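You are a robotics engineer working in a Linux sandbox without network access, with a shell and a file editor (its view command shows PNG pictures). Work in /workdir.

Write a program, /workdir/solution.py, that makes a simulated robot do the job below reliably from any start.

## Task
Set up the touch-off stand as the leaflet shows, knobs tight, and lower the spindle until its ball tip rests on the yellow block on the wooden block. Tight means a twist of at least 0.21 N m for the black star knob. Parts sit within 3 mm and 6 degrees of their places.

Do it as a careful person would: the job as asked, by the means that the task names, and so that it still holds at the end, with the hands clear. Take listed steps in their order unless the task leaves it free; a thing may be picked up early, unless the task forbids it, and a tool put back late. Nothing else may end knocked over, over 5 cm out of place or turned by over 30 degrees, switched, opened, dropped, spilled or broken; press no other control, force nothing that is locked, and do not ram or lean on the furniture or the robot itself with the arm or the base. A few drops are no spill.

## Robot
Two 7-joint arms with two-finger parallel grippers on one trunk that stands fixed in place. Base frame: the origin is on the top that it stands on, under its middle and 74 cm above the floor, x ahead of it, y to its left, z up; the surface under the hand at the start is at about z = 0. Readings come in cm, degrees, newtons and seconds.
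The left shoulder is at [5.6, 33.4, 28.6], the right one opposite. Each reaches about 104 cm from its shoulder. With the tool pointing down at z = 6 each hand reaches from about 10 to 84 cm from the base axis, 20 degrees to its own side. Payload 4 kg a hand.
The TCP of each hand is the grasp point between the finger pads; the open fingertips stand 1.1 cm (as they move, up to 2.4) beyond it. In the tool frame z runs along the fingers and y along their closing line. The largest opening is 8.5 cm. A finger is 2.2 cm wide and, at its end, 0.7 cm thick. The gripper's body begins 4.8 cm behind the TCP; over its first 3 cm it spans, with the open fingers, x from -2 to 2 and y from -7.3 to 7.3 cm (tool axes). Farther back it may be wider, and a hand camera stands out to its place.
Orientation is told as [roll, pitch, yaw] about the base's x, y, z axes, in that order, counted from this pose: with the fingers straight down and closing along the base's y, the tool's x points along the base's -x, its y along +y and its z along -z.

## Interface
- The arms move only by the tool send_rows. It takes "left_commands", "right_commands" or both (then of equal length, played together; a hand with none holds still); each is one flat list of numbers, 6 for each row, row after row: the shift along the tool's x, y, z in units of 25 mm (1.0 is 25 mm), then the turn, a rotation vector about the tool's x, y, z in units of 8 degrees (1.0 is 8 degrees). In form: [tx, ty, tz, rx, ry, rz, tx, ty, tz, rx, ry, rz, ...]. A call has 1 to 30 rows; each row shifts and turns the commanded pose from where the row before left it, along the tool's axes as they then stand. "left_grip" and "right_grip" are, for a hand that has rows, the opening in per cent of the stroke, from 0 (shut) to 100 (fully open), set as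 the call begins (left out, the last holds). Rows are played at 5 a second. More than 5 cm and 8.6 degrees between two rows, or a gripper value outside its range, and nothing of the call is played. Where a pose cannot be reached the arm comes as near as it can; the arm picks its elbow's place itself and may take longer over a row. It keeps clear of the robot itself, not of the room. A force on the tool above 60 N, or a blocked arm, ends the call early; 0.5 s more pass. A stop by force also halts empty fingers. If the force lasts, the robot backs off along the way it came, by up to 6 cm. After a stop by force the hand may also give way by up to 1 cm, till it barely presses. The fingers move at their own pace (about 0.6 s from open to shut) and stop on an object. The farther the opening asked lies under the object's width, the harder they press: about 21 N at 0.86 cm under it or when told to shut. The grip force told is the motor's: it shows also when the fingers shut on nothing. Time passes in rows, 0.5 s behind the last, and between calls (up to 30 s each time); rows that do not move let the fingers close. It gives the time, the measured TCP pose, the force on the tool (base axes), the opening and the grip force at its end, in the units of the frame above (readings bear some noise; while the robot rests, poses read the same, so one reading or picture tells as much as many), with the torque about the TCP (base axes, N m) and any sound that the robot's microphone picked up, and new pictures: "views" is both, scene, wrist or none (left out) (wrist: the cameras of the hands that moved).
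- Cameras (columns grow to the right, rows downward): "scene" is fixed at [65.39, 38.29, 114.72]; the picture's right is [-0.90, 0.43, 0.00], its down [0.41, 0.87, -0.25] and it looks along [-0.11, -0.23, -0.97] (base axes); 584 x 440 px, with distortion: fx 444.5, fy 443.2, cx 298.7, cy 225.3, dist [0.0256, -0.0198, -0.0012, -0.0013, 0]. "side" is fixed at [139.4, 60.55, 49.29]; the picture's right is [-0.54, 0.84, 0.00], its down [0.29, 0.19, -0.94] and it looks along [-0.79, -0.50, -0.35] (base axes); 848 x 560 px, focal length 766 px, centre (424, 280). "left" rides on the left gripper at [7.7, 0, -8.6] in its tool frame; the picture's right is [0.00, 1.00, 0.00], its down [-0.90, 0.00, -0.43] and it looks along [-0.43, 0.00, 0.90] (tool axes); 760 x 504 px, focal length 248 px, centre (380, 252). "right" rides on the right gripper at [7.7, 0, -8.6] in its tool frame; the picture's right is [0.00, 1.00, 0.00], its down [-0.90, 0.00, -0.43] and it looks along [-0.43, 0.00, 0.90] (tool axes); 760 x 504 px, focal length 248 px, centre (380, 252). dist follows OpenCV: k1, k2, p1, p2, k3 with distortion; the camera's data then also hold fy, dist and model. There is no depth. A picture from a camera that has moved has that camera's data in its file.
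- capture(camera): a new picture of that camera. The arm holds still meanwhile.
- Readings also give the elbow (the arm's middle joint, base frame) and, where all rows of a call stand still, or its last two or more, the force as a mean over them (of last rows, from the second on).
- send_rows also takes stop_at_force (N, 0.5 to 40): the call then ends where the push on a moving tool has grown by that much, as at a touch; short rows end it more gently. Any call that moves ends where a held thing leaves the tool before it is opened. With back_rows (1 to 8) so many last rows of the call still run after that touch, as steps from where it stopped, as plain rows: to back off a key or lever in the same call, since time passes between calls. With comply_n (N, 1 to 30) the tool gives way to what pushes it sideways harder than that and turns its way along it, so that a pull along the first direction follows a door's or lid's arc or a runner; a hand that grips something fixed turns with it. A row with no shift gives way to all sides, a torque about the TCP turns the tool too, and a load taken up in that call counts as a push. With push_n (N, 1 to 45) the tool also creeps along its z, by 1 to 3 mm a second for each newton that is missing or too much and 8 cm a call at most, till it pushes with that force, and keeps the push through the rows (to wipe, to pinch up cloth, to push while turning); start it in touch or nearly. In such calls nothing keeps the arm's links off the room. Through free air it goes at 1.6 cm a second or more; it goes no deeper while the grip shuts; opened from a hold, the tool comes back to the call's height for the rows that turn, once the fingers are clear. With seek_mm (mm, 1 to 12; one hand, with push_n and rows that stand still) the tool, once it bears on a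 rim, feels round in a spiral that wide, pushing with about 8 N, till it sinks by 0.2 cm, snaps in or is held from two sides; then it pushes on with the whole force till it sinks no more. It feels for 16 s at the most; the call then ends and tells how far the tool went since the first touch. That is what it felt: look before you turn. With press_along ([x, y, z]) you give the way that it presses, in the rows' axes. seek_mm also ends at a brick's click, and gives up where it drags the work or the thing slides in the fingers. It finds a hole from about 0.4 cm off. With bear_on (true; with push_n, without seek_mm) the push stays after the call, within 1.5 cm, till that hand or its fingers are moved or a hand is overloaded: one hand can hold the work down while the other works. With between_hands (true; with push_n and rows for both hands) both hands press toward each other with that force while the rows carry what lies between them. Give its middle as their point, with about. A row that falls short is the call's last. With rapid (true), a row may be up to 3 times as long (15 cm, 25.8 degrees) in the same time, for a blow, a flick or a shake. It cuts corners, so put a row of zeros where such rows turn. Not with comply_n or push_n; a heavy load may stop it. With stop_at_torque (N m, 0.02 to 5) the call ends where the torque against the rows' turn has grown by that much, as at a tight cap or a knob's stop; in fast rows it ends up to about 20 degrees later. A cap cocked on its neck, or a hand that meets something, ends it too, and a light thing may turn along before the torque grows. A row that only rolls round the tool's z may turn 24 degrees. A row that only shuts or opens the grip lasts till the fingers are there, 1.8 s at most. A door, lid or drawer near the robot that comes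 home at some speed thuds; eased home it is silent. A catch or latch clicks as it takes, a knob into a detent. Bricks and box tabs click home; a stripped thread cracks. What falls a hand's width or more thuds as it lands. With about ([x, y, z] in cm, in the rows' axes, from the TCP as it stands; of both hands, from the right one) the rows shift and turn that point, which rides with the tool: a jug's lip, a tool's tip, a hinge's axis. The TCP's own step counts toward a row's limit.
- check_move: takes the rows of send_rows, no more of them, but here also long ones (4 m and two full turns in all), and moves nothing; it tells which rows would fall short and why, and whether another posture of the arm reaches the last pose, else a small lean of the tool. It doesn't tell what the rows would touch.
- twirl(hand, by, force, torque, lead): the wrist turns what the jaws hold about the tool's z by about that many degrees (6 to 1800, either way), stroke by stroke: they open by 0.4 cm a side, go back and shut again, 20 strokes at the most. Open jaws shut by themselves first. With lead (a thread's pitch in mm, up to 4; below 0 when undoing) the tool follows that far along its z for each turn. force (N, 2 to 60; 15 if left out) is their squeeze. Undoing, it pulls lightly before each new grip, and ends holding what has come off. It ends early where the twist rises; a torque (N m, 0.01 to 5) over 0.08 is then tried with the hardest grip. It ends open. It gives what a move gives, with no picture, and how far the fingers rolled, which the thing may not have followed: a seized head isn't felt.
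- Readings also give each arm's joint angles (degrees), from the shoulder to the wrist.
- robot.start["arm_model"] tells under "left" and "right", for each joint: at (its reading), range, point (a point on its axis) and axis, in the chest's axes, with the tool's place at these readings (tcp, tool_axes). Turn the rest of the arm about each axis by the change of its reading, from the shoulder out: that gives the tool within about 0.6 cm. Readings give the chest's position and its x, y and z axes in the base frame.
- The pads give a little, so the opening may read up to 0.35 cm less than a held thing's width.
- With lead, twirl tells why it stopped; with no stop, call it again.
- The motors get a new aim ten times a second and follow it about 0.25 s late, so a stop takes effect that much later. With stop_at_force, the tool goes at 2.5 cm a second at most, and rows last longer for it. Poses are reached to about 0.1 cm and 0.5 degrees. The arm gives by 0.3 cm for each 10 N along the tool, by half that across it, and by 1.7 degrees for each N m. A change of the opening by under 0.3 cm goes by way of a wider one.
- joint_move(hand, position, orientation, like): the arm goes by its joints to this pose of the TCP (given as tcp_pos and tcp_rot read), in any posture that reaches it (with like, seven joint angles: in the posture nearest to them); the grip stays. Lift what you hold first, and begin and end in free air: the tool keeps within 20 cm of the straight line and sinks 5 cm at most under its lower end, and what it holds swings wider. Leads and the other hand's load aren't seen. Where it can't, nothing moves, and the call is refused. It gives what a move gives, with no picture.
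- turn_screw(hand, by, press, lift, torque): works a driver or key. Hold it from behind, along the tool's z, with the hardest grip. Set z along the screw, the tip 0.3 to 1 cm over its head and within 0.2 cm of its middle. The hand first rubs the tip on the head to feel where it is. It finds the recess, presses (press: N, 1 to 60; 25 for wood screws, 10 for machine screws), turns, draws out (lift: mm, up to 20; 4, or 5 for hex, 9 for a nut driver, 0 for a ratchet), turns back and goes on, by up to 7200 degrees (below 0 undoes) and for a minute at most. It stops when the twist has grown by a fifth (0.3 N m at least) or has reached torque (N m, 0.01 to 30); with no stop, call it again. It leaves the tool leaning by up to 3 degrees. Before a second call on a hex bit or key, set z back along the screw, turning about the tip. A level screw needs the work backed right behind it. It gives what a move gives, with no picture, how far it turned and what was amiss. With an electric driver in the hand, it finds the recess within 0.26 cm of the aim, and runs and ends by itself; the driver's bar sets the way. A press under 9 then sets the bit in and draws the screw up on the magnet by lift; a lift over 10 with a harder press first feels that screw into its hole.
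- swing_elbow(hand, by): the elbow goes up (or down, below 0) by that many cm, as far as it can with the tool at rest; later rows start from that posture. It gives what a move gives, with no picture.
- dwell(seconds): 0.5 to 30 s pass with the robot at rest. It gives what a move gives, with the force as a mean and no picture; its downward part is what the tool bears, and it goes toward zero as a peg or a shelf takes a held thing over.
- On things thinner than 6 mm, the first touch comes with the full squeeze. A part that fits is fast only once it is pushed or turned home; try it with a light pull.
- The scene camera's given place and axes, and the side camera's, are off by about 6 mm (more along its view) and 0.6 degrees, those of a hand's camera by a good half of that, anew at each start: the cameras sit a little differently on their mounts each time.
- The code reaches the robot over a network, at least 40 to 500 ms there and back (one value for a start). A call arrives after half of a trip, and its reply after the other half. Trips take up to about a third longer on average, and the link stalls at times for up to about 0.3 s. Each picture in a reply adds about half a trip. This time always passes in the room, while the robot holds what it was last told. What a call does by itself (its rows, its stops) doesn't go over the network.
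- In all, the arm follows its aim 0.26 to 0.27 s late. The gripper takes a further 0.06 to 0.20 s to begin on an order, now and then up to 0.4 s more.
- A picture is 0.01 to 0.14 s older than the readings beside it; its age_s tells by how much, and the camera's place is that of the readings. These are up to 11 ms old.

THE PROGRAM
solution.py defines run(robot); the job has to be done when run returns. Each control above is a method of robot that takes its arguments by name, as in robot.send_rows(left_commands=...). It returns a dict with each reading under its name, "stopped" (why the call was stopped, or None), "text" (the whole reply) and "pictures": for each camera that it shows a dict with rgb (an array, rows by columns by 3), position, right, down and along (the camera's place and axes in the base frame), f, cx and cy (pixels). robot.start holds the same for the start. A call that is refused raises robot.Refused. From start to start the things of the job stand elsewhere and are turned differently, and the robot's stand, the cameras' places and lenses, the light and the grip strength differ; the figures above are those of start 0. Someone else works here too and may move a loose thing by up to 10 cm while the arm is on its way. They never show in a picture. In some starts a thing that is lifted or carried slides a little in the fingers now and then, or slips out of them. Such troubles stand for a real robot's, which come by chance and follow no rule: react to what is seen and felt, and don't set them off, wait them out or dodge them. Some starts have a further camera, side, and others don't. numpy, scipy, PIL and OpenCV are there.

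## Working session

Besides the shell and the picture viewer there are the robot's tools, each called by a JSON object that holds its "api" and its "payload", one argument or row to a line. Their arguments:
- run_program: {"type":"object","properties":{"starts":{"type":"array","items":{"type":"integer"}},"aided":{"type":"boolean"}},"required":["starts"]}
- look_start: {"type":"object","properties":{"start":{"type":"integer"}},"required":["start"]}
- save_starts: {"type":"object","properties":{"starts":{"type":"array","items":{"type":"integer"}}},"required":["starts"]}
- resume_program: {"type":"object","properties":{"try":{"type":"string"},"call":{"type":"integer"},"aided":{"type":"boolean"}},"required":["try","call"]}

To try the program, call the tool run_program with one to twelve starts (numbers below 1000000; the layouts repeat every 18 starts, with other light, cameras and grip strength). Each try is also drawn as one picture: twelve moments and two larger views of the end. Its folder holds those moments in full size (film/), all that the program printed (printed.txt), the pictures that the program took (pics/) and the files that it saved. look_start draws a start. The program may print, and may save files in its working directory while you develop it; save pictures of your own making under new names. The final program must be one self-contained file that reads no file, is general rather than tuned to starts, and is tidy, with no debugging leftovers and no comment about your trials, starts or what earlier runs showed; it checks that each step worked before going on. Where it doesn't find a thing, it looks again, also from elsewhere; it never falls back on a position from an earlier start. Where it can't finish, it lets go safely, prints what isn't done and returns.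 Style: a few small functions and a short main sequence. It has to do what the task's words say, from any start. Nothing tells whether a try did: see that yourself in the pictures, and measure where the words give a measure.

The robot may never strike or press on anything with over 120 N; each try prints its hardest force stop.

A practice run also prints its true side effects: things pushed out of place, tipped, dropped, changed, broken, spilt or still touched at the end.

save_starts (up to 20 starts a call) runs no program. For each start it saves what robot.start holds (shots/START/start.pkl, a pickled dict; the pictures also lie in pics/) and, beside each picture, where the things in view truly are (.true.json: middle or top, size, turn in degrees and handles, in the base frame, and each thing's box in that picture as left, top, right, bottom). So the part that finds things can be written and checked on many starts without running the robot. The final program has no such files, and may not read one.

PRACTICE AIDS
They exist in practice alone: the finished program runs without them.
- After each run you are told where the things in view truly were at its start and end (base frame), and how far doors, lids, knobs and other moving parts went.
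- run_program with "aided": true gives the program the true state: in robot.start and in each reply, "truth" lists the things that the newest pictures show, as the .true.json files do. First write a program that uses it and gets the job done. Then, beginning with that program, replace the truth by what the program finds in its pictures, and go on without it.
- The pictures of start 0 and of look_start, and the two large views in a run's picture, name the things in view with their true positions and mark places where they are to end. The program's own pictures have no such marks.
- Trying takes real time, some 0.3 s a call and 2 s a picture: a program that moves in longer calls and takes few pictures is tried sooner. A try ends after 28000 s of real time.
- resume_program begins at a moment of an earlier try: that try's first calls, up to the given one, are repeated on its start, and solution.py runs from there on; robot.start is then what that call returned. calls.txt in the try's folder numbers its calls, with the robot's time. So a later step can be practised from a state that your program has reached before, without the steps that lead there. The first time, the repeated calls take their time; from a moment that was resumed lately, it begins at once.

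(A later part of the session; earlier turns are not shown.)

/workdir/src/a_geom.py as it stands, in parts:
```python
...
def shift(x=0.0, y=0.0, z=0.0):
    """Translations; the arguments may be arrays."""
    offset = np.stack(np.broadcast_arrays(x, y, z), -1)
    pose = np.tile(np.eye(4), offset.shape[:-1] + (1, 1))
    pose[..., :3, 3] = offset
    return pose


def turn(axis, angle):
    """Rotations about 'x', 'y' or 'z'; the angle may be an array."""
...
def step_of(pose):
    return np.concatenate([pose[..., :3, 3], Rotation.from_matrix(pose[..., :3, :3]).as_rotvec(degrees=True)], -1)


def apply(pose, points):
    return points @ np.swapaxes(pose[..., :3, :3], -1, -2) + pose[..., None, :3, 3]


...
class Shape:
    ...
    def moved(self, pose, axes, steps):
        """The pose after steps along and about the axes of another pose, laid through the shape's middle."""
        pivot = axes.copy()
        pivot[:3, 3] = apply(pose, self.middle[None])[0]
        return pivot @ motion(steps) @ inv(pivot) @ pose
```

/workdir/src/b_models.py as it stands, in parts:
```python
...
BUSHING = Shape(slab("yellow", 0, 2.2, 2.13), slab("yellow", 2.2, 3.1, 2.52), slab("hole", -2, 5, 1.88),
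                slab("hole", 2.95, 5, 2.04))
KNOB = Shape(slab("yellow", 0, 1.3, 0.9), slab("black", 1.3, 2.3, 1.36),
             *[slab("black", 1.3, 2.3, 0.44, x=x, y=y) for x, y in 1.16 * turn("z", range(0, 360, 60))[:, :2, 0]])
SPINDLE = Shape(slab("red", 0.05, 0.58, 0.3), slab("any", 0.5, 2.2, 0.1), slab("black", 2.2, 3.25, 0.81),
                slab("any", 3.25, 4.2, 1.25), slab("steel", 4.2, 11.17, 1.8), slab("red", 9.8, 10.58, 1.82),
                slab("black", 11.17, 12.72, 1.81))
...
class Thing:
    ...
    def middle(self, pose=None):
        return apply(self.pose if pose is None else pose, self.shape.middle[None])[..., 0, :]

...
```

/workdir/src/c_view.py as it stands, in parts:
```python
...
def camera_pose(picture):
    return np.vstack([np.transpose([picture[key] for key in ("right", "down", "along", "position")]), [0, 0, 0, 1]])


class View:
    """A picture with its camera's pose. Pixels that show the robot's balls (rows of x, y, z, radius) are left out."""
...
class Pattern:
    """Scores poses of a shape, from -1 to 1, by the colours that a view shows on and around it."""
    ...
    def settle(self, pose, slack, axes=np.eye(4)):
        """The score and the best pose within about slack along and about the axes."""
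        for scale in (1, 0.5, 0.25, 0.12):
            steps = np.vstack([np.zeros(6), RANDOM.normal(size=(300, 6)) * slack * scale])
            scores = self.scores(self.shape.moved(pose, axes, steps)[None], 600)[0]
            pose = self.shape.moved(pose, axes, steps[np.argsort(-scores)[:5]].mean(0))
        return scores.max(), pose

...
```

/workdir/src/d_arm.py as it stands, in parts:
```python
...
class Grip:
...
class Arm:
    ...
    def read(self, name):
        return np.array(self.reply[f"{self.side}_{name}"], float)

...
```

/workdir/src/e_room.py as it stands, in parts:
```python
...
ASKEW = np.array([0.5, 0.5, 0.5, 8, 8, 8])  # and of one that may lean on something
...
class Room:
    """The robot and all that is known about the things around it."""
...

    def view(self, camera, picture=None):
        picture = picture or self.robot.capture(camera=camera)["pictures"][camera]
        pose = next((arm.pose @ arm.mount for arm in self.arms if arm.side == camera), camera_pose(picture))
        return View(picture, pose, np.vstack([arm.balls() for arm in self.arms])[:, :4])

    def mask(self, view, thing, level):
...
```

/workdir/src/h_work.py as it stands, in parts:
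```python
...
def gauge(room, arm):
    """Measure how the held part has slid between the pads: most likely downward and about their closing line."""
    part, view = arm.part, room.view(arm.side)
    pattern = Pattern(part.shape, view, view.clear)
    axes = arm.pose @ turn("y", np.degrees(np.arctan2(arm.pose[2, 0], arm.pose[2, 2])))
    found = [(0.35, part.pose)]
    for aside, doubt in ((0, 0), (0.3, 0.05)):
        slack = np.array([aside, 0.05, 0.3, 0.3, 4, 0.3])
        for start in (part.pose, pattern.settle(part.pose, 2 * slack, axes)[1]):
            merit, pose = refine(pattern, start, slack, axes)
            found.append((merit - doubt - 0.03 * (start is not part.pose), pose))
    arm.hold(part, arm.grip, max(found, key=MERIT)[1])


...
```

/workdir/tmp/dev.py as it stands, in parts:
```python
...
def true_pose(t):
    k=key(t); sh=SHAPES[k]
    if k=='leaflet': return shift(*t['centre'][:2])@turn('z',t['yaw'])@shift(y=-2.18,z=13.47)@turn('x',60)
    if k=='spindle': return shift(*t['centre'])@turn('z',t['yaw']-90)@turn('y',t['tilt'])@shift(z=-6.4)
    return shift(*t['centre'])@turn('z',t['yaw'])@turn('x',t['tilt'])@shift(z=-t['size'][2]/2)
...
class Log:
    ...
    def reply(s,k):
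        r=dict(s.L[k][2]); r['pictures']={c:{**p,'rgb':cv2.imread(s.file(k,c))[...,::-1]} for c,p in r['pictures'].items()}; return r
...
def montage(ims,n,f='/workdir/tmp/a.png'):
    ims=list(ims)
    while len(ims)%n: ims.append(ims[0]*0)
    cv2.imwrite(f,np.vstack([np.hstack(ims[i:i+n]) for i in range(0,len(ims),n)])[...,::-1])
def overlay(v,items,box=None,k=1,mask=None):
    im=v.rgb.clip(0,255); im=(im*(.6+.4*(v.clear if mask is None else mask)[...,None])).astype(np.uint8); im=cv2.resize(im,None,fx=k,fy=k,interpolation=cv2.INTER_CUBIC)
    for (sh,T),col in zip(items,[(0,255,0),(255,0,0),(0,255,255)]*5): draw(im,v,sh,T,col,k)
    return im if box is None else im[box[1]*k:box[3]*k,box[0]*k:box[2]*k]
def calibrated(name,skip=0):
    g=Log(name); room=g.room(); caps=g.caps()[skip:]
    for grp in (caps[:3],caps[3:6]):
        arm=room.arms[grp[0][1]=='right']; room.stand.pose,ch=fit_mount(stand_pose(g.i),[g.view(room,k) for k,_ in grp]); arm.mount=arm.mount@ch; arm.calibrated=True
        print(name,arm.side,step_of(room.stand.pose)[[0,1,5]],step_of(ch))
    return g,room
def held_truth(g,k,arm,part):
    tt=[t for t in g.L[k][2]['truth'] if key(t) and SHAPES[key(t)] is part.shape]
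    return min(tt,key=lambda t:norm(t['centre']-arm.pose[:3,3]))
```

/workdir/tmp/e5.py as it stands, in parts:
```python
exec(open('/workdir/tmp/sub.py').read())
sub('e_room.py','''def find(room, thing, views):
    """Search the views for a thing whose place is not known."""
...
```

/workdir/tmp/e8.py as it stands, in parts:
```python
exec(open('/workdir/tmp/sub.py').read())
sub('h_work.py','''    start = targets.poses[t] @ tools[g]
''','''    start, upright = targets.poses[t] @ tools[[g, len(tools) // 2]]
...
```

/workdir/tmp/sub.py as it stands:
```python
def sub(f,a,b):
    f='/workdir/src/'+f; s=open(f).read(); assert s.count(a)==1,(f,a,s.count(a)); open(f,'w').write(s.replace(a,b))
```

```bash
cd /workdir; ls runs; cat runs/009_start9/printed.txt | cut -c1-230
```

```text
002_start0
003_start3
004_start3
006_start3
007_start3
008_start0
008_start3
009_start10
009_start9
  [0 t0/0] begin 04:28:55 ['scene', 'right', 'left', 'side']
  [10 t29/53] calibrated right [25.52, 4.971, 0.0, -0.0, -0.0, -90.345] [  7.31   0.23  -8.71 -19.54 -20.18  88.18]
  [20 t52/98] calibrated left [25.496, 4.987, 0.0, 0.0, 0.0, -89.517] [  8.04   0.08  -9.3  -20.26 -20.48  87.74]
  [20 t52/167] stock [[-8.0, -67.0, 0.0], [77.0, 74.0, 0.0]] [('wooden block', [35.5, 51.8, 2.0]), ('yellow block', [16.5, 43.3, 1.2]), ('bridge', [27.5, 28.1, 0.8]), ('first knob', [28.3, -15.8, 1.1]), ('second knob', [33.9, -22.
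  [23 t87/215] recognise wooden block merit 0.82 shown 1.00 moved [-0.1   0.29  0.  ] tilt 0
  [23 t87/215] study wooden block True err [-0.05  0.02 -0.05] true tilt 0 leaflet [51.51  8.04] -0.995
  [30 t102/239] picked wooden block left tilt 8 width 5.39 off [-0.02 -0.   -0.08  0.   -0.1   0.  ]
  [32 t106/252] gauge 0.74 0.74 0.74 0.73 slid [-0.    0.    0.03] ry -0.0 err [-0.07  0.01 -0.04] true tilt 0
      stop 36 send_rows stopped in row 10 (left hand): the force on the tool changed by as muc [25.52, 4.74, 5.53] [0.4, 0.3, 0.5] [0.0, 0.05, -0.06] []
  [36 t118/278] lowered -0.05 off [-0.06 -0.01 -0.05  0.2   0.05  0.04] tool tilt 7
  [39 t127/296] seated? wooden block True 0.73 [ 0.13 -0.   -0.08 -0.55 -1.32  0.17] err [-0.    0.09 -0.05] true tilt 0
  [44 t137/316] recognise yellow block merit 0.90 shown 1.00 moved [-0.31 -0.16  0.  ] tilt 0
  [44 t137/317] study yellow block True err [-0.09  0.02 -0.  ] true tilt 0 leaflet [51.51  8.04] -0.995
  [51 t153/345] picked yellow block right tilt 23 width 5.93 off [-0.03  0.   -0.05 -0.   -0.   -0.  ]
  [54 t158/360] gauge 0.70 0.61 0.72 0.67 slid [-0.03  0.   -0.07] ry -0.4 err [-0.01  0.05  0.04] true tilt 0
      stop 58 send_rows stopped in row 6 (right hand): the force on the tool changed by as muc [25.43, 4.96, 7.97] [0.3, -0.4, -0.2] [-0.02, 0.01, -0.02] []
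  [58 t168/384] lowered 0.11 off [-0.02  0.04  0.11  0.16 -0.19 -0.06] tool tilt 22
  [61 t175/398] seated? yellow block True 0.75 [ 0.04 -0.06  0.07 -1.61  0.19  0.11] err [-0.   -0.01 -0.  ] true tilt 0
  [64 t180/407] recognise bridge merit 0.95 shown 1.00 moved [-0.19 -0.05  0.  ] tilt 0
  [64 t180/408] study bridge True err [-0.04 -0.05  0.  ] true tilt 0 leaflet [51.51  8.04] -0.995
  [71 t194/439] picked bridge right tilt 0 width 5.41 off [-0.  0.  0.  0.  0.  0.]
  [74 t200/457] gauge 0.87 0.87 0.87 0.85 slid [ 0.   -0.   -0.08] ry -0.6 err [ 0.   -0.02  0.02] true tilt 0
      stop 78 send_rows stopped in row 15 (right hand): the force on the tool changed by as mu [25.52, 5.0, 14.31] [0.6, 0.3, -2.8] [-0.13, 0.06, -0.24] []
  [78 t210/477] lowered 0.10 off [ 0.02 -0.03  0.1  -0.2   0.3  -0.38] tool tilt 0
  [81 t215/489] seated? bridge True 0.85 [ 0.01 -0.01  0.01 -0.04 -0.26 -0.65] err [-0.   -0.01  0.  ] true tilt 0
  [85 t224/513] recognise first knob merit 0.67 shown 1.00 moved [ 0.21 -0.03  0.  ] tilt 0
  [85 t224/513] study first knob True err [-0.04  0.08 -0.05] true tilt 0 leaflet [51.51  8.04] -0.995
  [92 t241/546] picked first knob left tilt 0 width 2.98 off [0.01 0.   0.01 0.   0.2  0.  ]
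  [95 t245/557] gauge 0.61 0.49 0.62 0.57 slid [-0. -0.  0.] ry 2.2 err [-0.01 -0.01 -0.11] true tilt 1
      stop 99 send_rows stopped in row 7 (left hand): the force on the tool changed by as much [25.46, 13.81, 17.16] [1.6, 0.0, -0.5] [-0.03, -0.1, 0.03] []
  [99 t254/576] lowered 0.01 off [0.02 0.01 0.01 0.   0.2  0.1 ] tool tilt 0
      twirl 100 940.0 6 None [25.51, 13.8, 16.96] [4.6, 11.4, -45.3, 127.1, 11.4, 45.3, 147.4] []
      twirl 101 810.0 6 None [25.52, 13.74, 16.67] [-10.8, 60.7, -107.6, 126.9, 56.3, 84.6, 175.4] []
      twirl 102 552.0 6 the twist at the wrist rose to the torque asked for [25.52, 13.81, 16.52] [-13.8, 21.9, -71.3, 127.2, 26.6, 48.4, 56.8] []
  [107 t457/879] recognise second knob merit 0.76 shown 1.00 moved [-0.14 -0.09  0.  ] tilt 0
  [107 t457/879] study second knob True err [ 0.01 -0.02 -0.05] true tilt 0 leaflet [51.51  8.04] -0.995
  [114 t473/904] picked second knob left tilt 0 width 2.92 off [ 0.12  0.   -0.04 -0.   -0.1   0.  ]
  [116 t475/911] gauge 0.61 0.41 0.61 0.52 slid [-0.    0.   -0.03] ry -0.7 err [ 0.04 -0.   -0.06] true tilt 0
      stop 120 send_rows stopped in row 9 (left hand): the force on the tool changed by as much [25.6, -3.93, 17.17] [-1.1, -1.7, 0.0] [0.08, -0.1, -0.01] []
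  [120 t484/927] lowered 0.00 off [-0.01 -0.06  0.    0.1   0.   -0.1 ] tool tilt 0
      twirl 121 960.0 6 None [25.49, -3.83, 16.92] [18.3, 47.9, -77.1, 103.1, 50.5, 72.0, 174.8] []
      twirl 122 720.0 5 None [25.48, -3.8, 16.73] [18.3, 47.6, -76.5, 103.4, 50.1, 71.2, 175.3] []
      twirl 123 449.0 5 the twist at the wrist rose to the torque asked for [25.52, -3.76, 16.61] [30.8, 31.2, -45.7, 103.9, 27.1, 55.9, 69.5] []
  [128 t677/1182] recognise bushing merit 0.84 shown 1.00 moved [ 0.13 -0.09 -0.  ] tilt 0
  [128 t677/1182] study bushing True err [ 0.01  0.02 -0.05] true tilt 0 leaflet [51.51  8.04] -0.995
  [135 t691/1196] picked bushing left tilt 8 width 5.05 off [-0.05  0.   -0.06  0.   -0.    0.  ]
  [138 t695/1203] gauge 0.67 0.68 0.75 0.66 slid [-0.12  0.    0.13] ry -0.3 err [-0.04  0.11 -0.16] true tilt 1
      stop 142 send_rows stopped in row 8 (left hand): the force on the tool changed by as much [25.6, 4.75, 16.93] [-0.6, -0.4, -0.7] [0.04, -0.01, 0.01] []
  [142 t703/1214] lowered 1.31 off [-0.05 -0.02  1.31  0.2  -0.11  0.24] tool tilt 7
the bushing did not come home
  [145 t708/1221] gauge 0.74 0.73 0.75 0.72 slid [0.01 0.   0.07] ry 2.1 err [-0.04  0.15 -0.22] true tilt 4
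      stop 149 send_rows stopped in row 8 (left hand): the force on the tool changed by as much [25.62, 4.81, 16.94] [-0.3, -0.4, -2.0] [-0.01, 0.0, -0.01] []
  [149 t716/1231] lowered 1.26 off [ 0.08 -0.08  1.26 -0.1  -0.1   0.  ] tool tilt 9
the bushing did not come home
  [152 t720/1238] gauge 0.76 0.75 0.78 0.66 slid [0.   0.   0.01] ry 1.5 err [-0.02  0.12 -0.22] true tilt 3
      stop 156 send_rows stopped in row 8 (left hand): the force on the tool changed by as much [25.86, 4.71, 16.94] [-0.6, -0.7, 0.0] [0.01, -0.03, 0.0] []
  [156 t728/1248] lowered 1.25 off [-0.02 -0.1   1.25 -0.1  -0.13 -0.  ] tool tilt 11
the bushing did not come home
  [159 t733/1256] gauge 0.75 0.75 0.74 0.71 slid [-0.    0.   -0.02] ry 1.0 err [-0.04  0.23 -0.23] true tilt 2
      stop 163 send_rows stopped in row 7 (left hand): the force on the tool changed by as much [25.8, 4.42, 16.97] [-1.5, 0.1, 0.2] [0.0, -0.02, -0.03] []
  [163 t741/1265] lowered 1.31 off [-0.06  0.04  1.31 -0.    0.01  0.02] tool tilt 12
the bushing did not come home
  [167 t750/1278] gauge 0.78 0.77 0.79 0.81 slid [-0.  0. -0.] ry -0.3 err [-0.17  0.13 -0.18] true tilt 1
      stop 171 send_rows stopped in row 8 (left hand): the force on the tool changed by as much [55.36, 43.78, 3.57] [0.6, 0.0, 0.5] [-0.02, 0.0, 0.0] []
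  [171 t759/1287] lowered -0.19 off [-0.05  0.02 -0.19  0.2  -0.18  0.14] tool tilt 12
  [173 t764/1291] lay_down done
  [176 t769/1299] recognise bushing merit 0.87 shown 1.00 moved [ 0.17 -0.12  0.19] tilt 0
  [176 t769/1300] study bushing True err [ 0.   -0.06 -0.05] true tilt 0 leaflet [51.51  8.04] -0.995
  [183 t784/1315] picked bushing left tilt 0 width 4.99 off [ 0.07  0.    0.08  0.   -0.    0.  ]
  [186 t789/1326] gauge 0.66 0.70 0.70 0.70 slid [0.   0.   0.08] ry -1.9 err [-0.02  0.04 -0.05] true tilt 0
      stop 190 send_rows stopped in row 12 (left hand): the force on the tool changed by as muc [25.49, 4.94, 15.54] [0.2, -0.9, 0.3] [0.02, -0.01, -0.04] []
  [190 t799/1337] lowered 0.08 off [-0.04  0.01  0.08 -0.    0.03  0.02] tool tilt 2
  [193 t804/1343] seated? bushing True 0.68 [-0.01 -0.06  0.06  0.27  0.82 -0.  ] err [ 0.1  -0.01 -0.05] true tilt 0
  [197 t823/1367] recognise spindle merit 0.81 shown 1.00 moved [-0.03  0.15  0.  ] tilt 90
  [197 t823/1367] study spindle True err [-0.09 -0.    0.02] true tilt 90 leaflet [51.51  8.04] -0.995
  [204 t837/1384] picked spindle right tilt 15 width 3.58 off [-0.05  0.    0.03  0.   -0.    0.  ]
  [207 t845/1397] gauge 0.38 0.31 0.40 0.23 slid [-0.04  0.   -0.01] ry 0.6 err [0.06 0.02 0.07] true tilt 0
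      stop 211 send_rows stopped in row 29 (right hand): the force on the tool changed by as mu [26.25, 4.24, 17.0] [-0.1, 0.3, -4.1] [-0.03, -0.02, 0.0] []
  [211 t857/1413] lowered 0.12 off [-0.    0.    0.12 -0.05  0.04  0.22] tool tilt 76
  [214 t863/1422] seated? spindle False 0.41 [-0.02 -0.01  0.05 -0.38  0.84  0.  ] err [-0.   -0.01 -0.01] true tilt 1
  [218 t869/1430] seated? spindle True 0.58 [-0.   -0.04  0.01 -0.7   0.25 -0.  ] err [-0.   -0.01 -0.01] true tilt 1
The stand is set up and the spindle rests on the block.
  [219 t873/1433] end 04:52:48
```

```bash
cd /workdir; cat runs/009_start10/printed.txt | cut -c1-230; cat tmp/t22.py; cat tmp/t29.py; cat tmp/t35.py; cat tmp/sub.py
```

```text
  [0 t0/0] begin 04:28:52 ['scene', 'right', 'left', 'side']
  [10 t30/57] calibrated right [49.975, 9.508, 0.0, 0.0, 0.0, 179.992] [  7.66  -0.18  -8.16 -19.8  -20.53  88.4 ]
  [21 t55/105] calibrated left [49.999, 9.483, 0.0, 0.0, 0.0, 179.658] [  7.84   0.07  -8.2  -20.06 -19.98  88.63]
  [21 t55/158] stock [[-14.0, -42.0, 0.0], [120.0, 43.0, 0.0]] [('wooden block', [66.4, 24.3, 2.0]), ('yellow block', [80.6, 23.5, 1.2]), ('bridge', [91.9, 6.6, 0.8]), ('first knob', [26.6, 1.9, 1.1]), ('second knob', [9.6, 8.0, 1
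  [24 t89/206] recognise wooden block merit 0.82 shown 1.00 moved [-0.01  0.06  0.  ] tilt 0
  [24 t89/207] study wooden block True err [-0.01  0.06 -0.05] true tilt 0 leaflet [ 44.69 -17.86] 0.254
  [31 t105/231] picked wooden block left tilt 7 width 5.39 off [ 0.    0.   -0.16  0.    0.    0.  ]
  [34 t108/243] gauge 0.81 0.78 0.85 0.83 slid [ 0.    0.   -0.03] ry 0.1 err [-0.11  0.    0.03] true tilt 0
      stop 38 send_rows stopped in row 10 (left hand): the force on the tool changed by as muc [49.76, 9.52, 5.68] [0.9, 0.4, 0.5] [0.07, -0.04, 0.02] []
  [38 t122/273] lowered 0.08 off [ 0.09 -0.01  0.08  0.3  -0.25 -0.2 ] tool tilt 7
  [41 t130/290] seated? wooden block True 0.83 [ 0.14 -0.03 -0.07  0.19 -1.26 -0.47] err [ 0.1  -0.02 -0.05] true tilt 0
  [44 t136/303] recognise yellow block merit 0.90 shown 1.00 moved [-0.03  0.08 -0.  ] tilt 0
  [44 t136/304] study yellow block True err [ 0.05  0.06 -0.  ] true tilt 0 leaflet [ 44.69 -17.86] 0.254
  [51 t153/333] picked yellow block left tilt 7 width 5.94 off [-0.12 -0.    0.11  0.   -0.1   0.  ]
  [53 t157/346] gauge 0.75 0.75 0.83 0.83 slid [ 0.11  0.   -0.09] ry -0.0 err [-0.05 -0.12  0.05] true tilt 0
      stop 57 send_rows stopped in row 7 (left hand): the force on the tool changed by as much [49.96, 9.9, 7.64] [-0.1, 0.3, 0.7] [-0.01, 0.03, 0.0] []
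  [57 t169/371] lowered 0.12 off [-0.03  0.03  0.12  0.   -0.2   0.07] tool tilt 7
  [60 t176/387] seated? yellow block True 0.65 [ 0.04 -0.09  0.08 -0.22 -0.1   0.28] err [ 0.1  -0.12 -0.  ] true tilt 0
  [63 t181/399] recognise bridge merit 0.87 shown 1.00 moved [0.1  0.17 0.  ] tilt 0
  [63 t181/399] study bridge True err [-0.03  0.03  0.  ] true tilt 0 leaflet [ 44.69 -17.86] 0.254
  [72 t212/464] drag done
  [72 t212/464] make_reachable done
  [75 t219/479] recognise bridge merit 0.94 shown 0.96 moved [ 0.47 -0.22  0.  ] tilt 0
  [75 t219/479] study bridge True err [-0.05 -0.02  0.  ] true tilt 0 leaflet [ 44.69 -17.86] 0.254
  [82 t235/512] picked bridge left tilt 0 width 5.41 off [-0.    0.    0.07  0.   -0.2   0.  ]
  [85 t239/525] gauge 0.83 0.82 0.88 0.88 slid [-0.    0.   -0.04] ry 1.7 err [ 0.01 -0.07  0.09] true tilt 2
      stop 89 send_rows stopped in row 10 (left hand): the force on the tool changed by as muc [50.14, 9.44, 15.55] [-0.1, -0.7, -3.4] [0.0, 0.06, -0.01] []
  [89 t248/547] lowered 1.37 off [ 0.09 -0.03  1.37  0.2   0.05  0.04] tool tilt 2
  [93 t272/607] seated? bridge True 0.85 [ 0.04 -0.08  0.01 -0.15 -0.36  0.08] err [-0.   -0.02  0.  ] true tilt 0
  [97 t278/617] recognise first knob merit 0.72 shown 1.00 moved [0.03 0.02 0.  ] tilt 0
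  [97 t278/617] study first knob True err [ 0.01  0.03 -0.05] true tilt 0 leaflet [ 44.69 -17.86] 0.254
  [104 t296/643] picked first knob left tilt 0 width 2.96 off [ 0.02  0.    0.08  0.   -0.1   0.  ]
  [106 t299/652] gauge 0.70 0.63 0.70 0.64 slid [0.   0.   0.02] ry -0.5 err [ 0.01 -0.02 -0.15] true tilt 1
      stop 110 send_rows stopped in row 9 (left hand): the force on the tool changed by as much [58.79, 9.49, 17.03] [-0.6, 0.6, 0.5] [-0.01, 0.07, 0.0] []
  [110 t308/666] lowered -0.07 off [-0.04 -0.03 -0.07 -0.1  -0.   -0.1 ] tool tilt 0
      twirl 111 1010.0 6 None [58.74, 9.53, 16.84] [2.8, 51.8, -48.2, 67.1, 37.5, 76.8, 167.6] []
      twirl 112 890.0 6 None [58.8, 9.53, 16.51] [3.3, 50.4, -45.1, 68.6, 34.9, 73.9, 159.2] []
      twirl 113 244.0 4 the twist at the wrist rose to the torque asked for [58.83, 9.45, 16.41] [21.0, 42.8, -6.2, 70.2, 5.4, 66.5, 12.6] []
  [120 t502/978] recognise second knob merit 0.74 shown 1.00 moved [ 0.1  -0.15 -0.  ] tilt 0
  [120 t502/978] study second knob True err [-0.04 -0.02 -0.05] true tilt 0 leaflet [ 44.69 -17.86] 0.254
  [127 t520/1001] picked second knob right tilt 0 width 3.11 off [-0.1   0.   -0.08  0.   -0.2   0.  ]
  [129 t522/1010] gauge 0.47 0.38 0.46 0.38 slid [-0.  0. -0.] ry -0.2 err [ 0.06 -0.03 -0.1 ] true tilt 0
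      stop 133 send_rows stopped in row 8 (right hand): the force on the tool changed by as muc [41.1, 9.55, 17.2] [-0.2, -0.4, 0.9] [0.01, 0.01, -0.03] []
  [133 t532/1024] lowered -0.04 off [-0.    0.04 -0.04  0.    0.    0.  ] tool tilt 0
      twirl 134 830.0 6 None [41.21, 9.5, 17.03] [68.1, 41.5, 32.7, 76.8, -22.5, 67.8, -174.9] []
      twirl 135 720.0 5 None [41.16, 9.46, 16.87] [68.1, 42.0, 33.6, 76.5, -23.7, 68.6, -173.8] []
      twirl 136 578.0 6 the twist at the wrist rose to the torque asked for [41.19, 9.47, 16.7] [43.8, 40.1, -11.5, 75.6, 8.0, 64.9, -14.1] []
  [141 t733/1264] recognise bushing merit 0.87 shown 1.00 moved [0.01 0.05 0.  ] tilt 0
  [141 t733/1265] study bushing True err [-0.04 -0.01 -0.05] true tilt 0 leaflet [ 44.69 -17.86] 0.254
  [148 t749/1279] picked bushing right tilt 0 width 4.95 off [ 0.2   0.   -0.03  0.    0.    0.  ]
  [151 t753/1287] gauge 0.73 0.72 0.74 0.76 slid [0.   0.   0.02] ry -1.2 err [ 0.02 -0.02 -0.  ] true tilt 0
      stop 155 send_rows stopped in row 13 (right hand): the force on the tool changed by as mu [50.14, 9.55, 15.53] [-0.5, 1.5, 0.4] [0.04, 0.01, 0.04] []
  [155 t763/1300] lowered 0.02 off [ 0.02 -0.08  0.02 -0.2  -0.15 -0.05] tool tilt 1
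  [158 t768/1307] seated? bushing True 0.71 [-0.02 -0.03  0.06 -0.15 -0.02  0.  ] err [-0.   -0.02 -0.05] true tilt 0
  [161 t780/1324] recognise spindle merit 0.77 shown 1.00 moved [ 0.   -0.02  0.  ] tilt 90
  [161 t780/1324] study spindle True err [0.03 0.02 0.02] true tilt 90 leaflet [ 44.69 -17.86] 0.254
  [168 t796/1339] picked spindle right tilt 15 width 3.54 off [-0.02  0.    0.15  0.   -0.    0.  ]
  [171 t803/1352] gauge 0.33 0.34 0.28 0.31 slid [0. 0. 0.] ry 0.0 err [ 0.   -0.04 -0.05] true tilt 0
      stop 175 send_rows stopped in row 29 (right hand): the force on the tool changed by as mu [50.53, 8.73, 16.88] [-0.6, 0.0, -3.0] [-0.08, 0.0, 0.0] []
  [175 t815/1369] lowered 0.02 off [ 0.06 -0.08  0.02  0.1  -0.3  -0.47] tool tilt 75
  [178 t821/1377] seated? spindle False 0.42 [-0.04 -0.04 -0.04 -0.56  0.39  0.  ] err [-0.   -0.02 -0.01] true tilt 1
  [182 t830/1389] seated? spindle True 0.58 [ 0.12  0.11 -0.11  0.47 -0.98 -0.  ] err [-0.   -0.02 -0.01] true tilt 1
The stand is set up and the spindle rests on the block.
  [184 t836/1395] end 04:52:06
exec(open('/workdir/tmp/dev.py').read())
M=[]; _r=refine
def refine(*a): r=_r(*a); M.append(r); return r
def test(tag,room,arm,part,v,t):
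    T=true_pose(t)
    if part.shape is SPINDLE and T[0,2]<0: T=T@shift(z=12.8)@turn('x',180)
    if part.shape in(KNOB,BUSHING): T[:3,:3]=(arm.pose@DOWN)[:3,:3]; T[:3,3]=t['centre']-T[:3,:3]@part.shape.middle
    c=apply(inv(arm.pose)@T,part.shape.middle[None])[0]; T=arm.pose@shift(y=-c[1])@inv(arm.pose)@T
    room.view=lambda cam: v; out=[]
    for sl in ([0,0,0,0,0,0],[0,0,-.25,0,2,0],[0,0,-.6,0,-6,0],[.4,0,-.2,0,0,0]):
        P=part.shape.moved(T,arm.pose,np.array(sl,float)); part.pose=P; arm.part=part; arm.grip=Grip(inv(P)@arm.pose,4,5); gauge(room,arm)
        e=(part.middle()-t['centre'])@arm.pose[:3,:3]; out.append(f"{' '.join('%2.0f'%(m*100) for m,_ in M[-4:])} e{e[0]:5.2f}{e[2]:6.2f} r{step_of(inv(arm.pose)@part.pose@inv(T)@arm.pose)[4]:4.1f}")
        if not any(sl): y=apply(inv(arm.pose)@M[-4][1],part.shape.middle[None])[0,1]
    print(tag.ljust(19),f"t{t['tilt']:<2} y{y:5.2f} |",' | '.join(out)); del room.view
for name,skip,cases in (('008_start0',0,[(33,0),(40,0)]),('008_start3',4,[(39,0),(73,0),(92,1),(113,2)])):
    g,room=calibrated(name,skip)
    for k,pi in cases:
        v=g.view(room,k); arm=room.arms[g.L[k][1]['camera']=='right']; part=room.parts[pi]; test(f'{name[-1]} {k} {part.name}',room,arm,part,v,held_truth(g,k,arm,part))
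names={'wooden':0,'yellow':1,'bridge':2,'knob':3,'bushing':5,'spindle':6}
for r in ('004','006','007'):
    for l in pickle.load(open(f'runs/{r}_start3/log.pkl','rb')):
        w=l[0].split()
        if w[0] not in('lift','hover'): continue
        for a in room.arms: a.reply=l[3]
        part=room.parts[names[w[1]]]; v=room.view(l[1],l[2]); tt=[t for t in l[4] if SHAPES[key(t)] is part.shape]
        if arm.opening>1: test(r+' '+l[0],room,arm,part,v,min(tt,key=lambda t:norm(t['centre']-arm.pose[:3,3])))
exec(open('/workdir/tmp/dev.py').read())
name,skip=sys.argv[1],int(sys.argv[2])
g,room=calibrated(name,skip); T=room.leaflet.pose; views=[g.view(room,k) for k,_ in g.caps()[skip:skip+6]]
for v in views:
    p=Pattern(LEAFLET,v,room.mask(v,room.leaflet,0)); out=[]
    for d in ((1.2,-1,2),(-1.5,1,-3)):
        m,P=refine(p,p.settle(shift(*d[:2])@LEAFLET.moved(T,np.eye(4),np.array([0,0,0,0,0,d[2]])),FLAT*2)[1],FLAT); out.append((round(float(m),2),(P-T)[:2,[3,0]].T.ravel()))
    print(out)
for a in room.arms: a.reply=g.start
views+=[room.view(c,g.start['pictures'][c]) for c in room.cameras]
for p in room.parts: p.true=p.pose; p.pose=None
for p in sorted(room.parts, key=lambda part: part.shape in (YELLOW, KNOB)):
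    print(p.name,p.middle(p.true))
    for v in views:
        t0=time.time(); s=sorted(sightings(room,p,v),key=MERIT)[-2:]; print('    ',[(round(float(m),2),p.middle(P).round(1).tolist(),round(tilt(P[2,2]))) for m,P in s],round(time.time()-t0,1))
    p.pose=p.true
exec(open('/workdir/tmp/dev.py').read())
g,room=calibrated('009_start9'); print(g.L[102][2]['text'][:900]); print({k:v for k,v in g.L[102][2].items() if k not in('text','truth','pictures')})
ims=[]; T=room.leaflet.pose
views=[g.view(room,k) for k,_ in g.caps()[:6]]
for v in views: ims.append(overlay(v,[(LEAFLET,T)]))
montage(ims,2)
ims=[]
for k in (207,214,218,138):
    v=g.view(room,k); ims.append(overlay(v,[]))
montage(ims,2,'/workdir/tmp/b.png')
def sub(f,a,b):
    f='/workdir/src/'+f; s=open(f).read(); assert s.count(a)==1,(f,a,s.count(a)); open(f,'w').write(s.replace(a,b))
```

```bash
cd /workdir; export OMP_NUM_THREADS=1 OPENBLAS_NUM_THREADS=1
cat > tmp/e1.py <<'E'
exec(open('/workdir/tmp/sub.py').read())
sub('e_room.py','''    def view(self, camera, picture=None):
        picture = picture or self.robot.capture(camera=camera)["pictures"][camera]
        pose = next((arm.pose @ arm.mount for arm in self.arms if arm.side == camera), camera_pose(picture))
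        return View(picture, pose, np.vstack([arm.balls() for arm in self.arms])[:, :4])
''','''    def view(self, camera, picture=None, depth=np.inf):
        """A new picture or the given one, with the robot left out as far as it is nearer than the depth."""
        picture = picture or self.robot.capture(camera=camera)["pictures"][camera]
        pose = next((arm.pose @ arm.mount for arm in self.arms if arm.side == camera), camera_pose(picture))
        balls = np.vstack([arm.balls() for arm in self.arms])[:, :4]
        return View(picture, pose, balls[norm(balls[:, :3] - pose[:3, 3], axis=1) < depth])
''')
sub('h_work.py','''    """Measure how the held part has slid between the pads: most likely downward and about their closing line."""
    part, view = arm.part, room.view(arm.side)
    pattern = Pattern(part.shape, view, view.clear)
    axes = arm.pose @ turn("y", np.degrees(np.arctan2(arm.pose[2, 0], arm.pose[2, 2])))
    found = [(0.35, part.pose)]
    for aside, doubt in ((0, 0), (0.3, 0.05)):
        slack = np.array([aside, 0.05, 0.3, 0.3, 4, 0.3])
        for start in (part.pose, pattern.settle(part.pose, 2 * slack, axes)[1]):
            merit, pose = refine(pattern, start, slack, axes)
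            found.append((merit - doubt - 0.03 * (start is not part.pose), pose))
''','''    """Measure how the held part has slid between the pads: likeliest not at all, else down and about their line."""
    part, view = arm.part, room.view(arm.side, depth=20)
    pattern = Pattern(part.shape, view, view.clear)
    axes = arm.pose @ turn("y", np.degrees(np.arctan2(arm.pose[2, 0], arm.pose[2, 2])))
    found = [(max(0.3, refine(pattern, part.pose, ASKEW / 50)[0]), part.pose)]
    for aside, doubt in ((0, 0.06), (0.3, 0.14)):
        slack = np.array([aside, 0.05, 0.3, 0.3, 4, 0.3])
        for start in (part.pose, pattern.settle(part.pose, 2 * slack, axes)[1]):
            merit, pose = refine(pattern, start, slack, axes)
            found.append((merit - doubt - 0.02 * (start is not part.pose), pose))
''')
E
python3 tmp/e1.py
cat > tmp/t36.py <<'E'
exec(open('/workdir/tmp/dev.py').read())
M=[]; _r=refine
def refine(*a): r=_r(*a); M.append(r); return r
def test(tag,room,arm,part,pic,t):
    T=true_pose(t)
    if part.shape is SPINDLE and T[0,2]<0: T=T@shift(z=12.8)@turn('x',180)
    if part.shape is SPINDLE and t['tilt']<5: T=shift(*t['centre'])@shift(z=-6.4)
    if part.shape in(KNOB,BUSHING): T[:3,:3]=np.eye(3); T[:3,3]=t['centre']-T[:3,:3]@part.shape.middle
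    c=apply(inv(arm.pose)@T,part.shape.middle[None])[0]; T=arm.pose@shift(y=-c[1])@inv(arm.pose)@T
    room.view=lambda cam,depth: Room.view(room,cam,pic,depth); out=[]
    axes = arm.pose @ turn("y", np.degrees(np.arctan2(arm.pose[2, 0], arm.pose[2, 2])))
    for sl in ([0,0,0,0,0,0],[0.07,0,0,0,0,0],[-0.07,0,0,0,0,0],[0,0,.25,0,2,0],[0,0,.6,0,-6,0],[.4,0,.2,0,0,0]):
        P=part.shape.moved(T,axes,np.array(sl,float)); part.pose=P; arm.part=part; arm.grip=Grip(inv(P)@arm.pose,4,5); gauge(room,arm)
        e=(part.middle()-part.middle(T))@axes[:3,:3]; out.append(f"{' '.join('%2.0f'%(m*100) for m,_ in M[-5:])} e{e[0]:5.2f}{e[2]:6.2f} r{step_of(inv(arm.pose)@part.pose@inv(T)@arm.pose)[4]:4.1f}")
    print(tag.ljust(19),f"t{t['tilt']:<2}|",' | '.join(out)); del room.view
for name,skip,cases in (('009_start9',0,[(32,0),(54,1),(74,2),(95,3),(116,3),(138,5),(186,5),(207,6)]),('009_start10',0,[(34,0),(53,1),(85,2),(106,3),(129,3),(151,5),(171,6)])):
    g,room=calibrated(name,skip)
    for k,pi in cases:
        v=g.view(room,k); cam=g.L[k][1]['camera']; arm=room.arms[cam=='right']; part=room.parts[pi]; test(f'{name[-1]} {k} {part.name}',room,arm,part,g.reply(k)['pictures'][cam],held_truth(g,k,arm,part))
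E
time python3 tmp/t36.py
```

```text
009_start9 right [ 25.52   4.97 -90.32] [ 0.27  0.28  0.15  0.18 -0.34 -0.19]
009_start9 left [ 25.5    4.99 -89.51] [ 0.12 -0.03 -0.74 -0.47 -0.   -0.56]
9 32 wooden block   t0 | 64 73 72 74 73 e-0.00 -0.05 r 0.0 | 54 65 66 74 72 e-0.02 -0.04 r 0.0 | 64 69 63 74 72 e-0.07 -0.00 r 0.0 | 56 73 74 74 72 e-0.00 -0.05 r 0.1 | 46 59 73 65 73 e 0.00 -0.06 r-0.2 | 41 52 47 61 73 e-0.02 -0.03 r-0.1
9 54 yellow block   t0 | 63 71 71 72 71 e-0.00  0.05 r-0.1 | 73 72 72 72 72 e 0.07  0.00 r 0.0 | 55 73 71 72 72 e-0.07  0.09 r 0.1 | 54 67 71 68 72 e-0.00  0.05 r-0.1 | 47 52 71 51 71 e-0.00  0.05 r-0.1 | 50 54 67 53 73 e 0.40 -0.17 r-1.4
9 74 bridge         t0 | 80 83 84 87 86 e-0.00 -0.00 r 0.0 | 77 85 86 86 86 e 0.07  0.01 r 0.3 | 71 75 76 87 88 e 0.03  0.02 r-0.1 | 53 87 84 87 87 e-0.00  0.05 r-0.2 | 50 83 84 84 88 e-0.00  0.05 r-0.9 | 56 68 67 75 87 e 0.02  0.02 r-0.3
9 95 first knob     t1 | 42 48 44 49 48 e 0.00 -0.09 r-0.2 | 37 46 45 49 47 e 0.07 -0.17 r 1.3 | 49 49 44 48 46 e-0.07 -0.00 r 0.0 | 37 47 41 45 46 e 0.00  0.02 r 3.3 | 32 30 47 31 49 e 0.00  0.03 r 8.0 | 29 28 47 28 47 e 0.40 -0.67 r10.0
9 116 first knob    t0 | 42 45 41 46 49 e-0.00  0.00 r 0.0 | 41 46 50 45 47 e 0.07 -0.11 r 8.1 | 45 44 40 45 50 e-0.07  0.00 r 0.0 | 38 43 49 46 48 e 0.00  0.05 r 6.2 | 32 36 38 35 49 e 0.41 -0.65 r 5.2 | 29 29 49 28 48 e 0.40 -0.61 r10.0
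9 138 bushing       t1 | 62 69 69 73 73 e-0.00 -0.05 r-0.1 | 62 73 73 74 60 e 0.07 -0.12 r-0.3 | 66 69 68 74 73 e-0.07 -0.00 r 0.0 | 48 58 70 60 72 e-0.00 -0.05 r-0.1 | 36 49 71 58 73 e 0.00 -0.04 r-0.1 | 42 47 65 48 74 e 0.18 -0.25 r-1.6
9 186 bushing       t0 | 62 63 68 70 71 e 0.00 -0.00 r-0.0 | 65 67 72 70 71 e 0.07 -0.00 r-0.0 | 54 62 62 69 72 e 0.11 -0.15 r-2.4 | 53 64 67 69 70 e-0.00 -0.00 r-1.8 | 45 50 68 54 72 e 0.00  0.00 r-1.8 | 41 45 58 44 72 e 0.11 -0.15 r-2.4
9 207 spindle       t0 | 37 48 48 49 33 e-0.00  0.10 r 0.1 | 35 49 47 49 46 e 0.07  0.12 r-0.7 | 39 49 46 50 46 e-0.07  0.07 r 0.6 | 31 49 49 48 44 e-0.00  0.10 r 0.2 | 29 28 49 29 34 e 0.00  0.10 r 0.1 | 28 38 38 48 36 e-0.04  0.08 r 0.4
009_start10 right [  49.98    9.51 -180.  ] [-0.12 -0.18  0.51 -0.2  -0.51 -0.08]
009_start10 left [ 50.     9.48 179.68] [ 0.11 -0.28  0.37  0.03 -0.02  0.28]
0 34 wooden block   t0 | 68 74 74 85 84 e 0.07  0.06 r 0.1 | 79 85 85 85 84 e 0.07  0.07 r 0.1 | 65 67 68 85 84 e 0.07  0.06 r 0.1 | 68 74 72 85 83 e 0.07  0.07 r 0.1 | 49 61 72 68 82 e 0.07  0.07 r 0.1 | 54 58 62 69 81 e 0.07  0.07 r 0.1
0 53 yellow block   t0 | 63 75 77 85 86 e-0.11  0.05 r-0.2 | 49 74 65 85 85 e-0.11  0.05 r-0.2 | 81 84 84 85 86 e-0.07 -0.00 r 0.0 | 50 63 78 85 86 e-0.12  0.06 r-0.1 | 41 59 78 69 65 e 0.00 -0.09 r-1.4 | 42 48 57 45 86 e-0.12  0.06 r-0.3
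0 85 bridge         t2 | 65 79 78 81 84 e-0.00  0.06 r 1.6 | 65 76 76 82 85 e 0.07  0.02 r 1.5 | 65 82 81 83 84 e-0.07  0.07 r 1.3 | 68 80 80 83 83 e-0.00  0.08 r 1.8 | 45 66 80 69 83 e-0.00  0.08 r 1.8 | 58 65 66 66 83 e-0.05  0.08 r 1.4
0 106 first knob    t1 | 46 56 53 57 51 e 0.00 -0.10 r 0.5 | 45 56 55 56 49 e 0.07 -0.19 r 0.3 | 58 58 55 58 52 e-0.07 -0.00 r 0.0 | 39 54 55 61 53 e-0.00 -0.06 r 2.1 | 37 37 54 38 54 e-0.00 -0.09 r 3.8 | 30 32 49 31 51 e 0.40 -0.67 r 8.2
0 129 first knob    t0 | 35 39 42 40 40 e 0.00  0.00 r-0.0 | 34 38 40 39 39 e 0.07  0.00 r-0.0 | 37 39 43 40 42 e-0.07  0.00 r-0.0 | 29 33 42 38 46 e 0.00 -0.30 r11.7 | 23 23 41 23 43 e 0.00 -0.22 r11.1 | 20 23 40 23 41 e 0.40 -0.80 r 5.3
0 151 bushing       t0 | 70 74 73 75 76 e-0.00  0.00 r 0.0 | 66 73 75 74 76 e 0.07 -0.06 r-0.1 | 64 71 69 75 76 e-0.07  0.05 r-0.9 | 51 71 75 73 77 e-0.00 -0.02 r-1.6 | 46 51 75 57 74 e 0.00 -0.02 r-1.5 | 43 45 54 47 75 e 0.08 -0.10 r-2.1
0 171 spindle       t0 | 31 31 31 29 25 e 0.00 -0.00 r-0.0 | 30 29 26 30 23 e 0.07 -0.00 r-0.0 | 19 30 31 30 26 e-0.07 -0.00 r-0.0 |  9 32 32 27 27 e-0.00  0.25 r 2.0 |  9 11 30 13 34 e 0.00  0.60 r-6.0 | 21 27 18 32 24 e 0.40  0.20 r-0.0
real	1m53.744s
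user	1m49.249s
sys	0m0.853s
```

```bash
cd /workdir; export OMP_NUM_THREADS=1 OPENBLAS_NUM_THREADS=1
cat > tmp/t37.py <<'E'
exec(open('/workdir/tmp/dev.py').read())
ims=[]
for name,ks in (('009_start9',(207,214,218)),('009_start10',(171,178,182))):
    g,room=calibrated(name,0)
    for k in ks:
        v=g.view(room,k); cam=g.L[k][1]['camera']; arm=room.arms[cam=='right']; t=held_truth(g,k,arm,room.parts[6])
        v=room.view(cam,g.reply(k)['pictures'][cam],20); T=shift(*t['centre'])@shift(z=-6.4)
        ims.append(overlay(v,[(SPINDLE,T)])[:,130:630])
montage(ims,3)
E
python3 tmp/t37.py
```

```text
009_start9 right [ 25.52   4.97 -90.32] [ 0.27  0.28  0.15  0.18 -0.34 -0.19]
009_start9 left [ 25.5    4.99 -89.51] [ 0.12 -0.03 -0.74 -0.47 -0.   -0.56]
009_start10 right [ 49.98   9.51 179.98] [-0.12 -0.18  0.51 -0.2  -0.51 -0.07]
009_start10 left [ 50.     9.48 179.65] [ 0.11 -0.28  0.37  0.03 -0.03  0.31]
```

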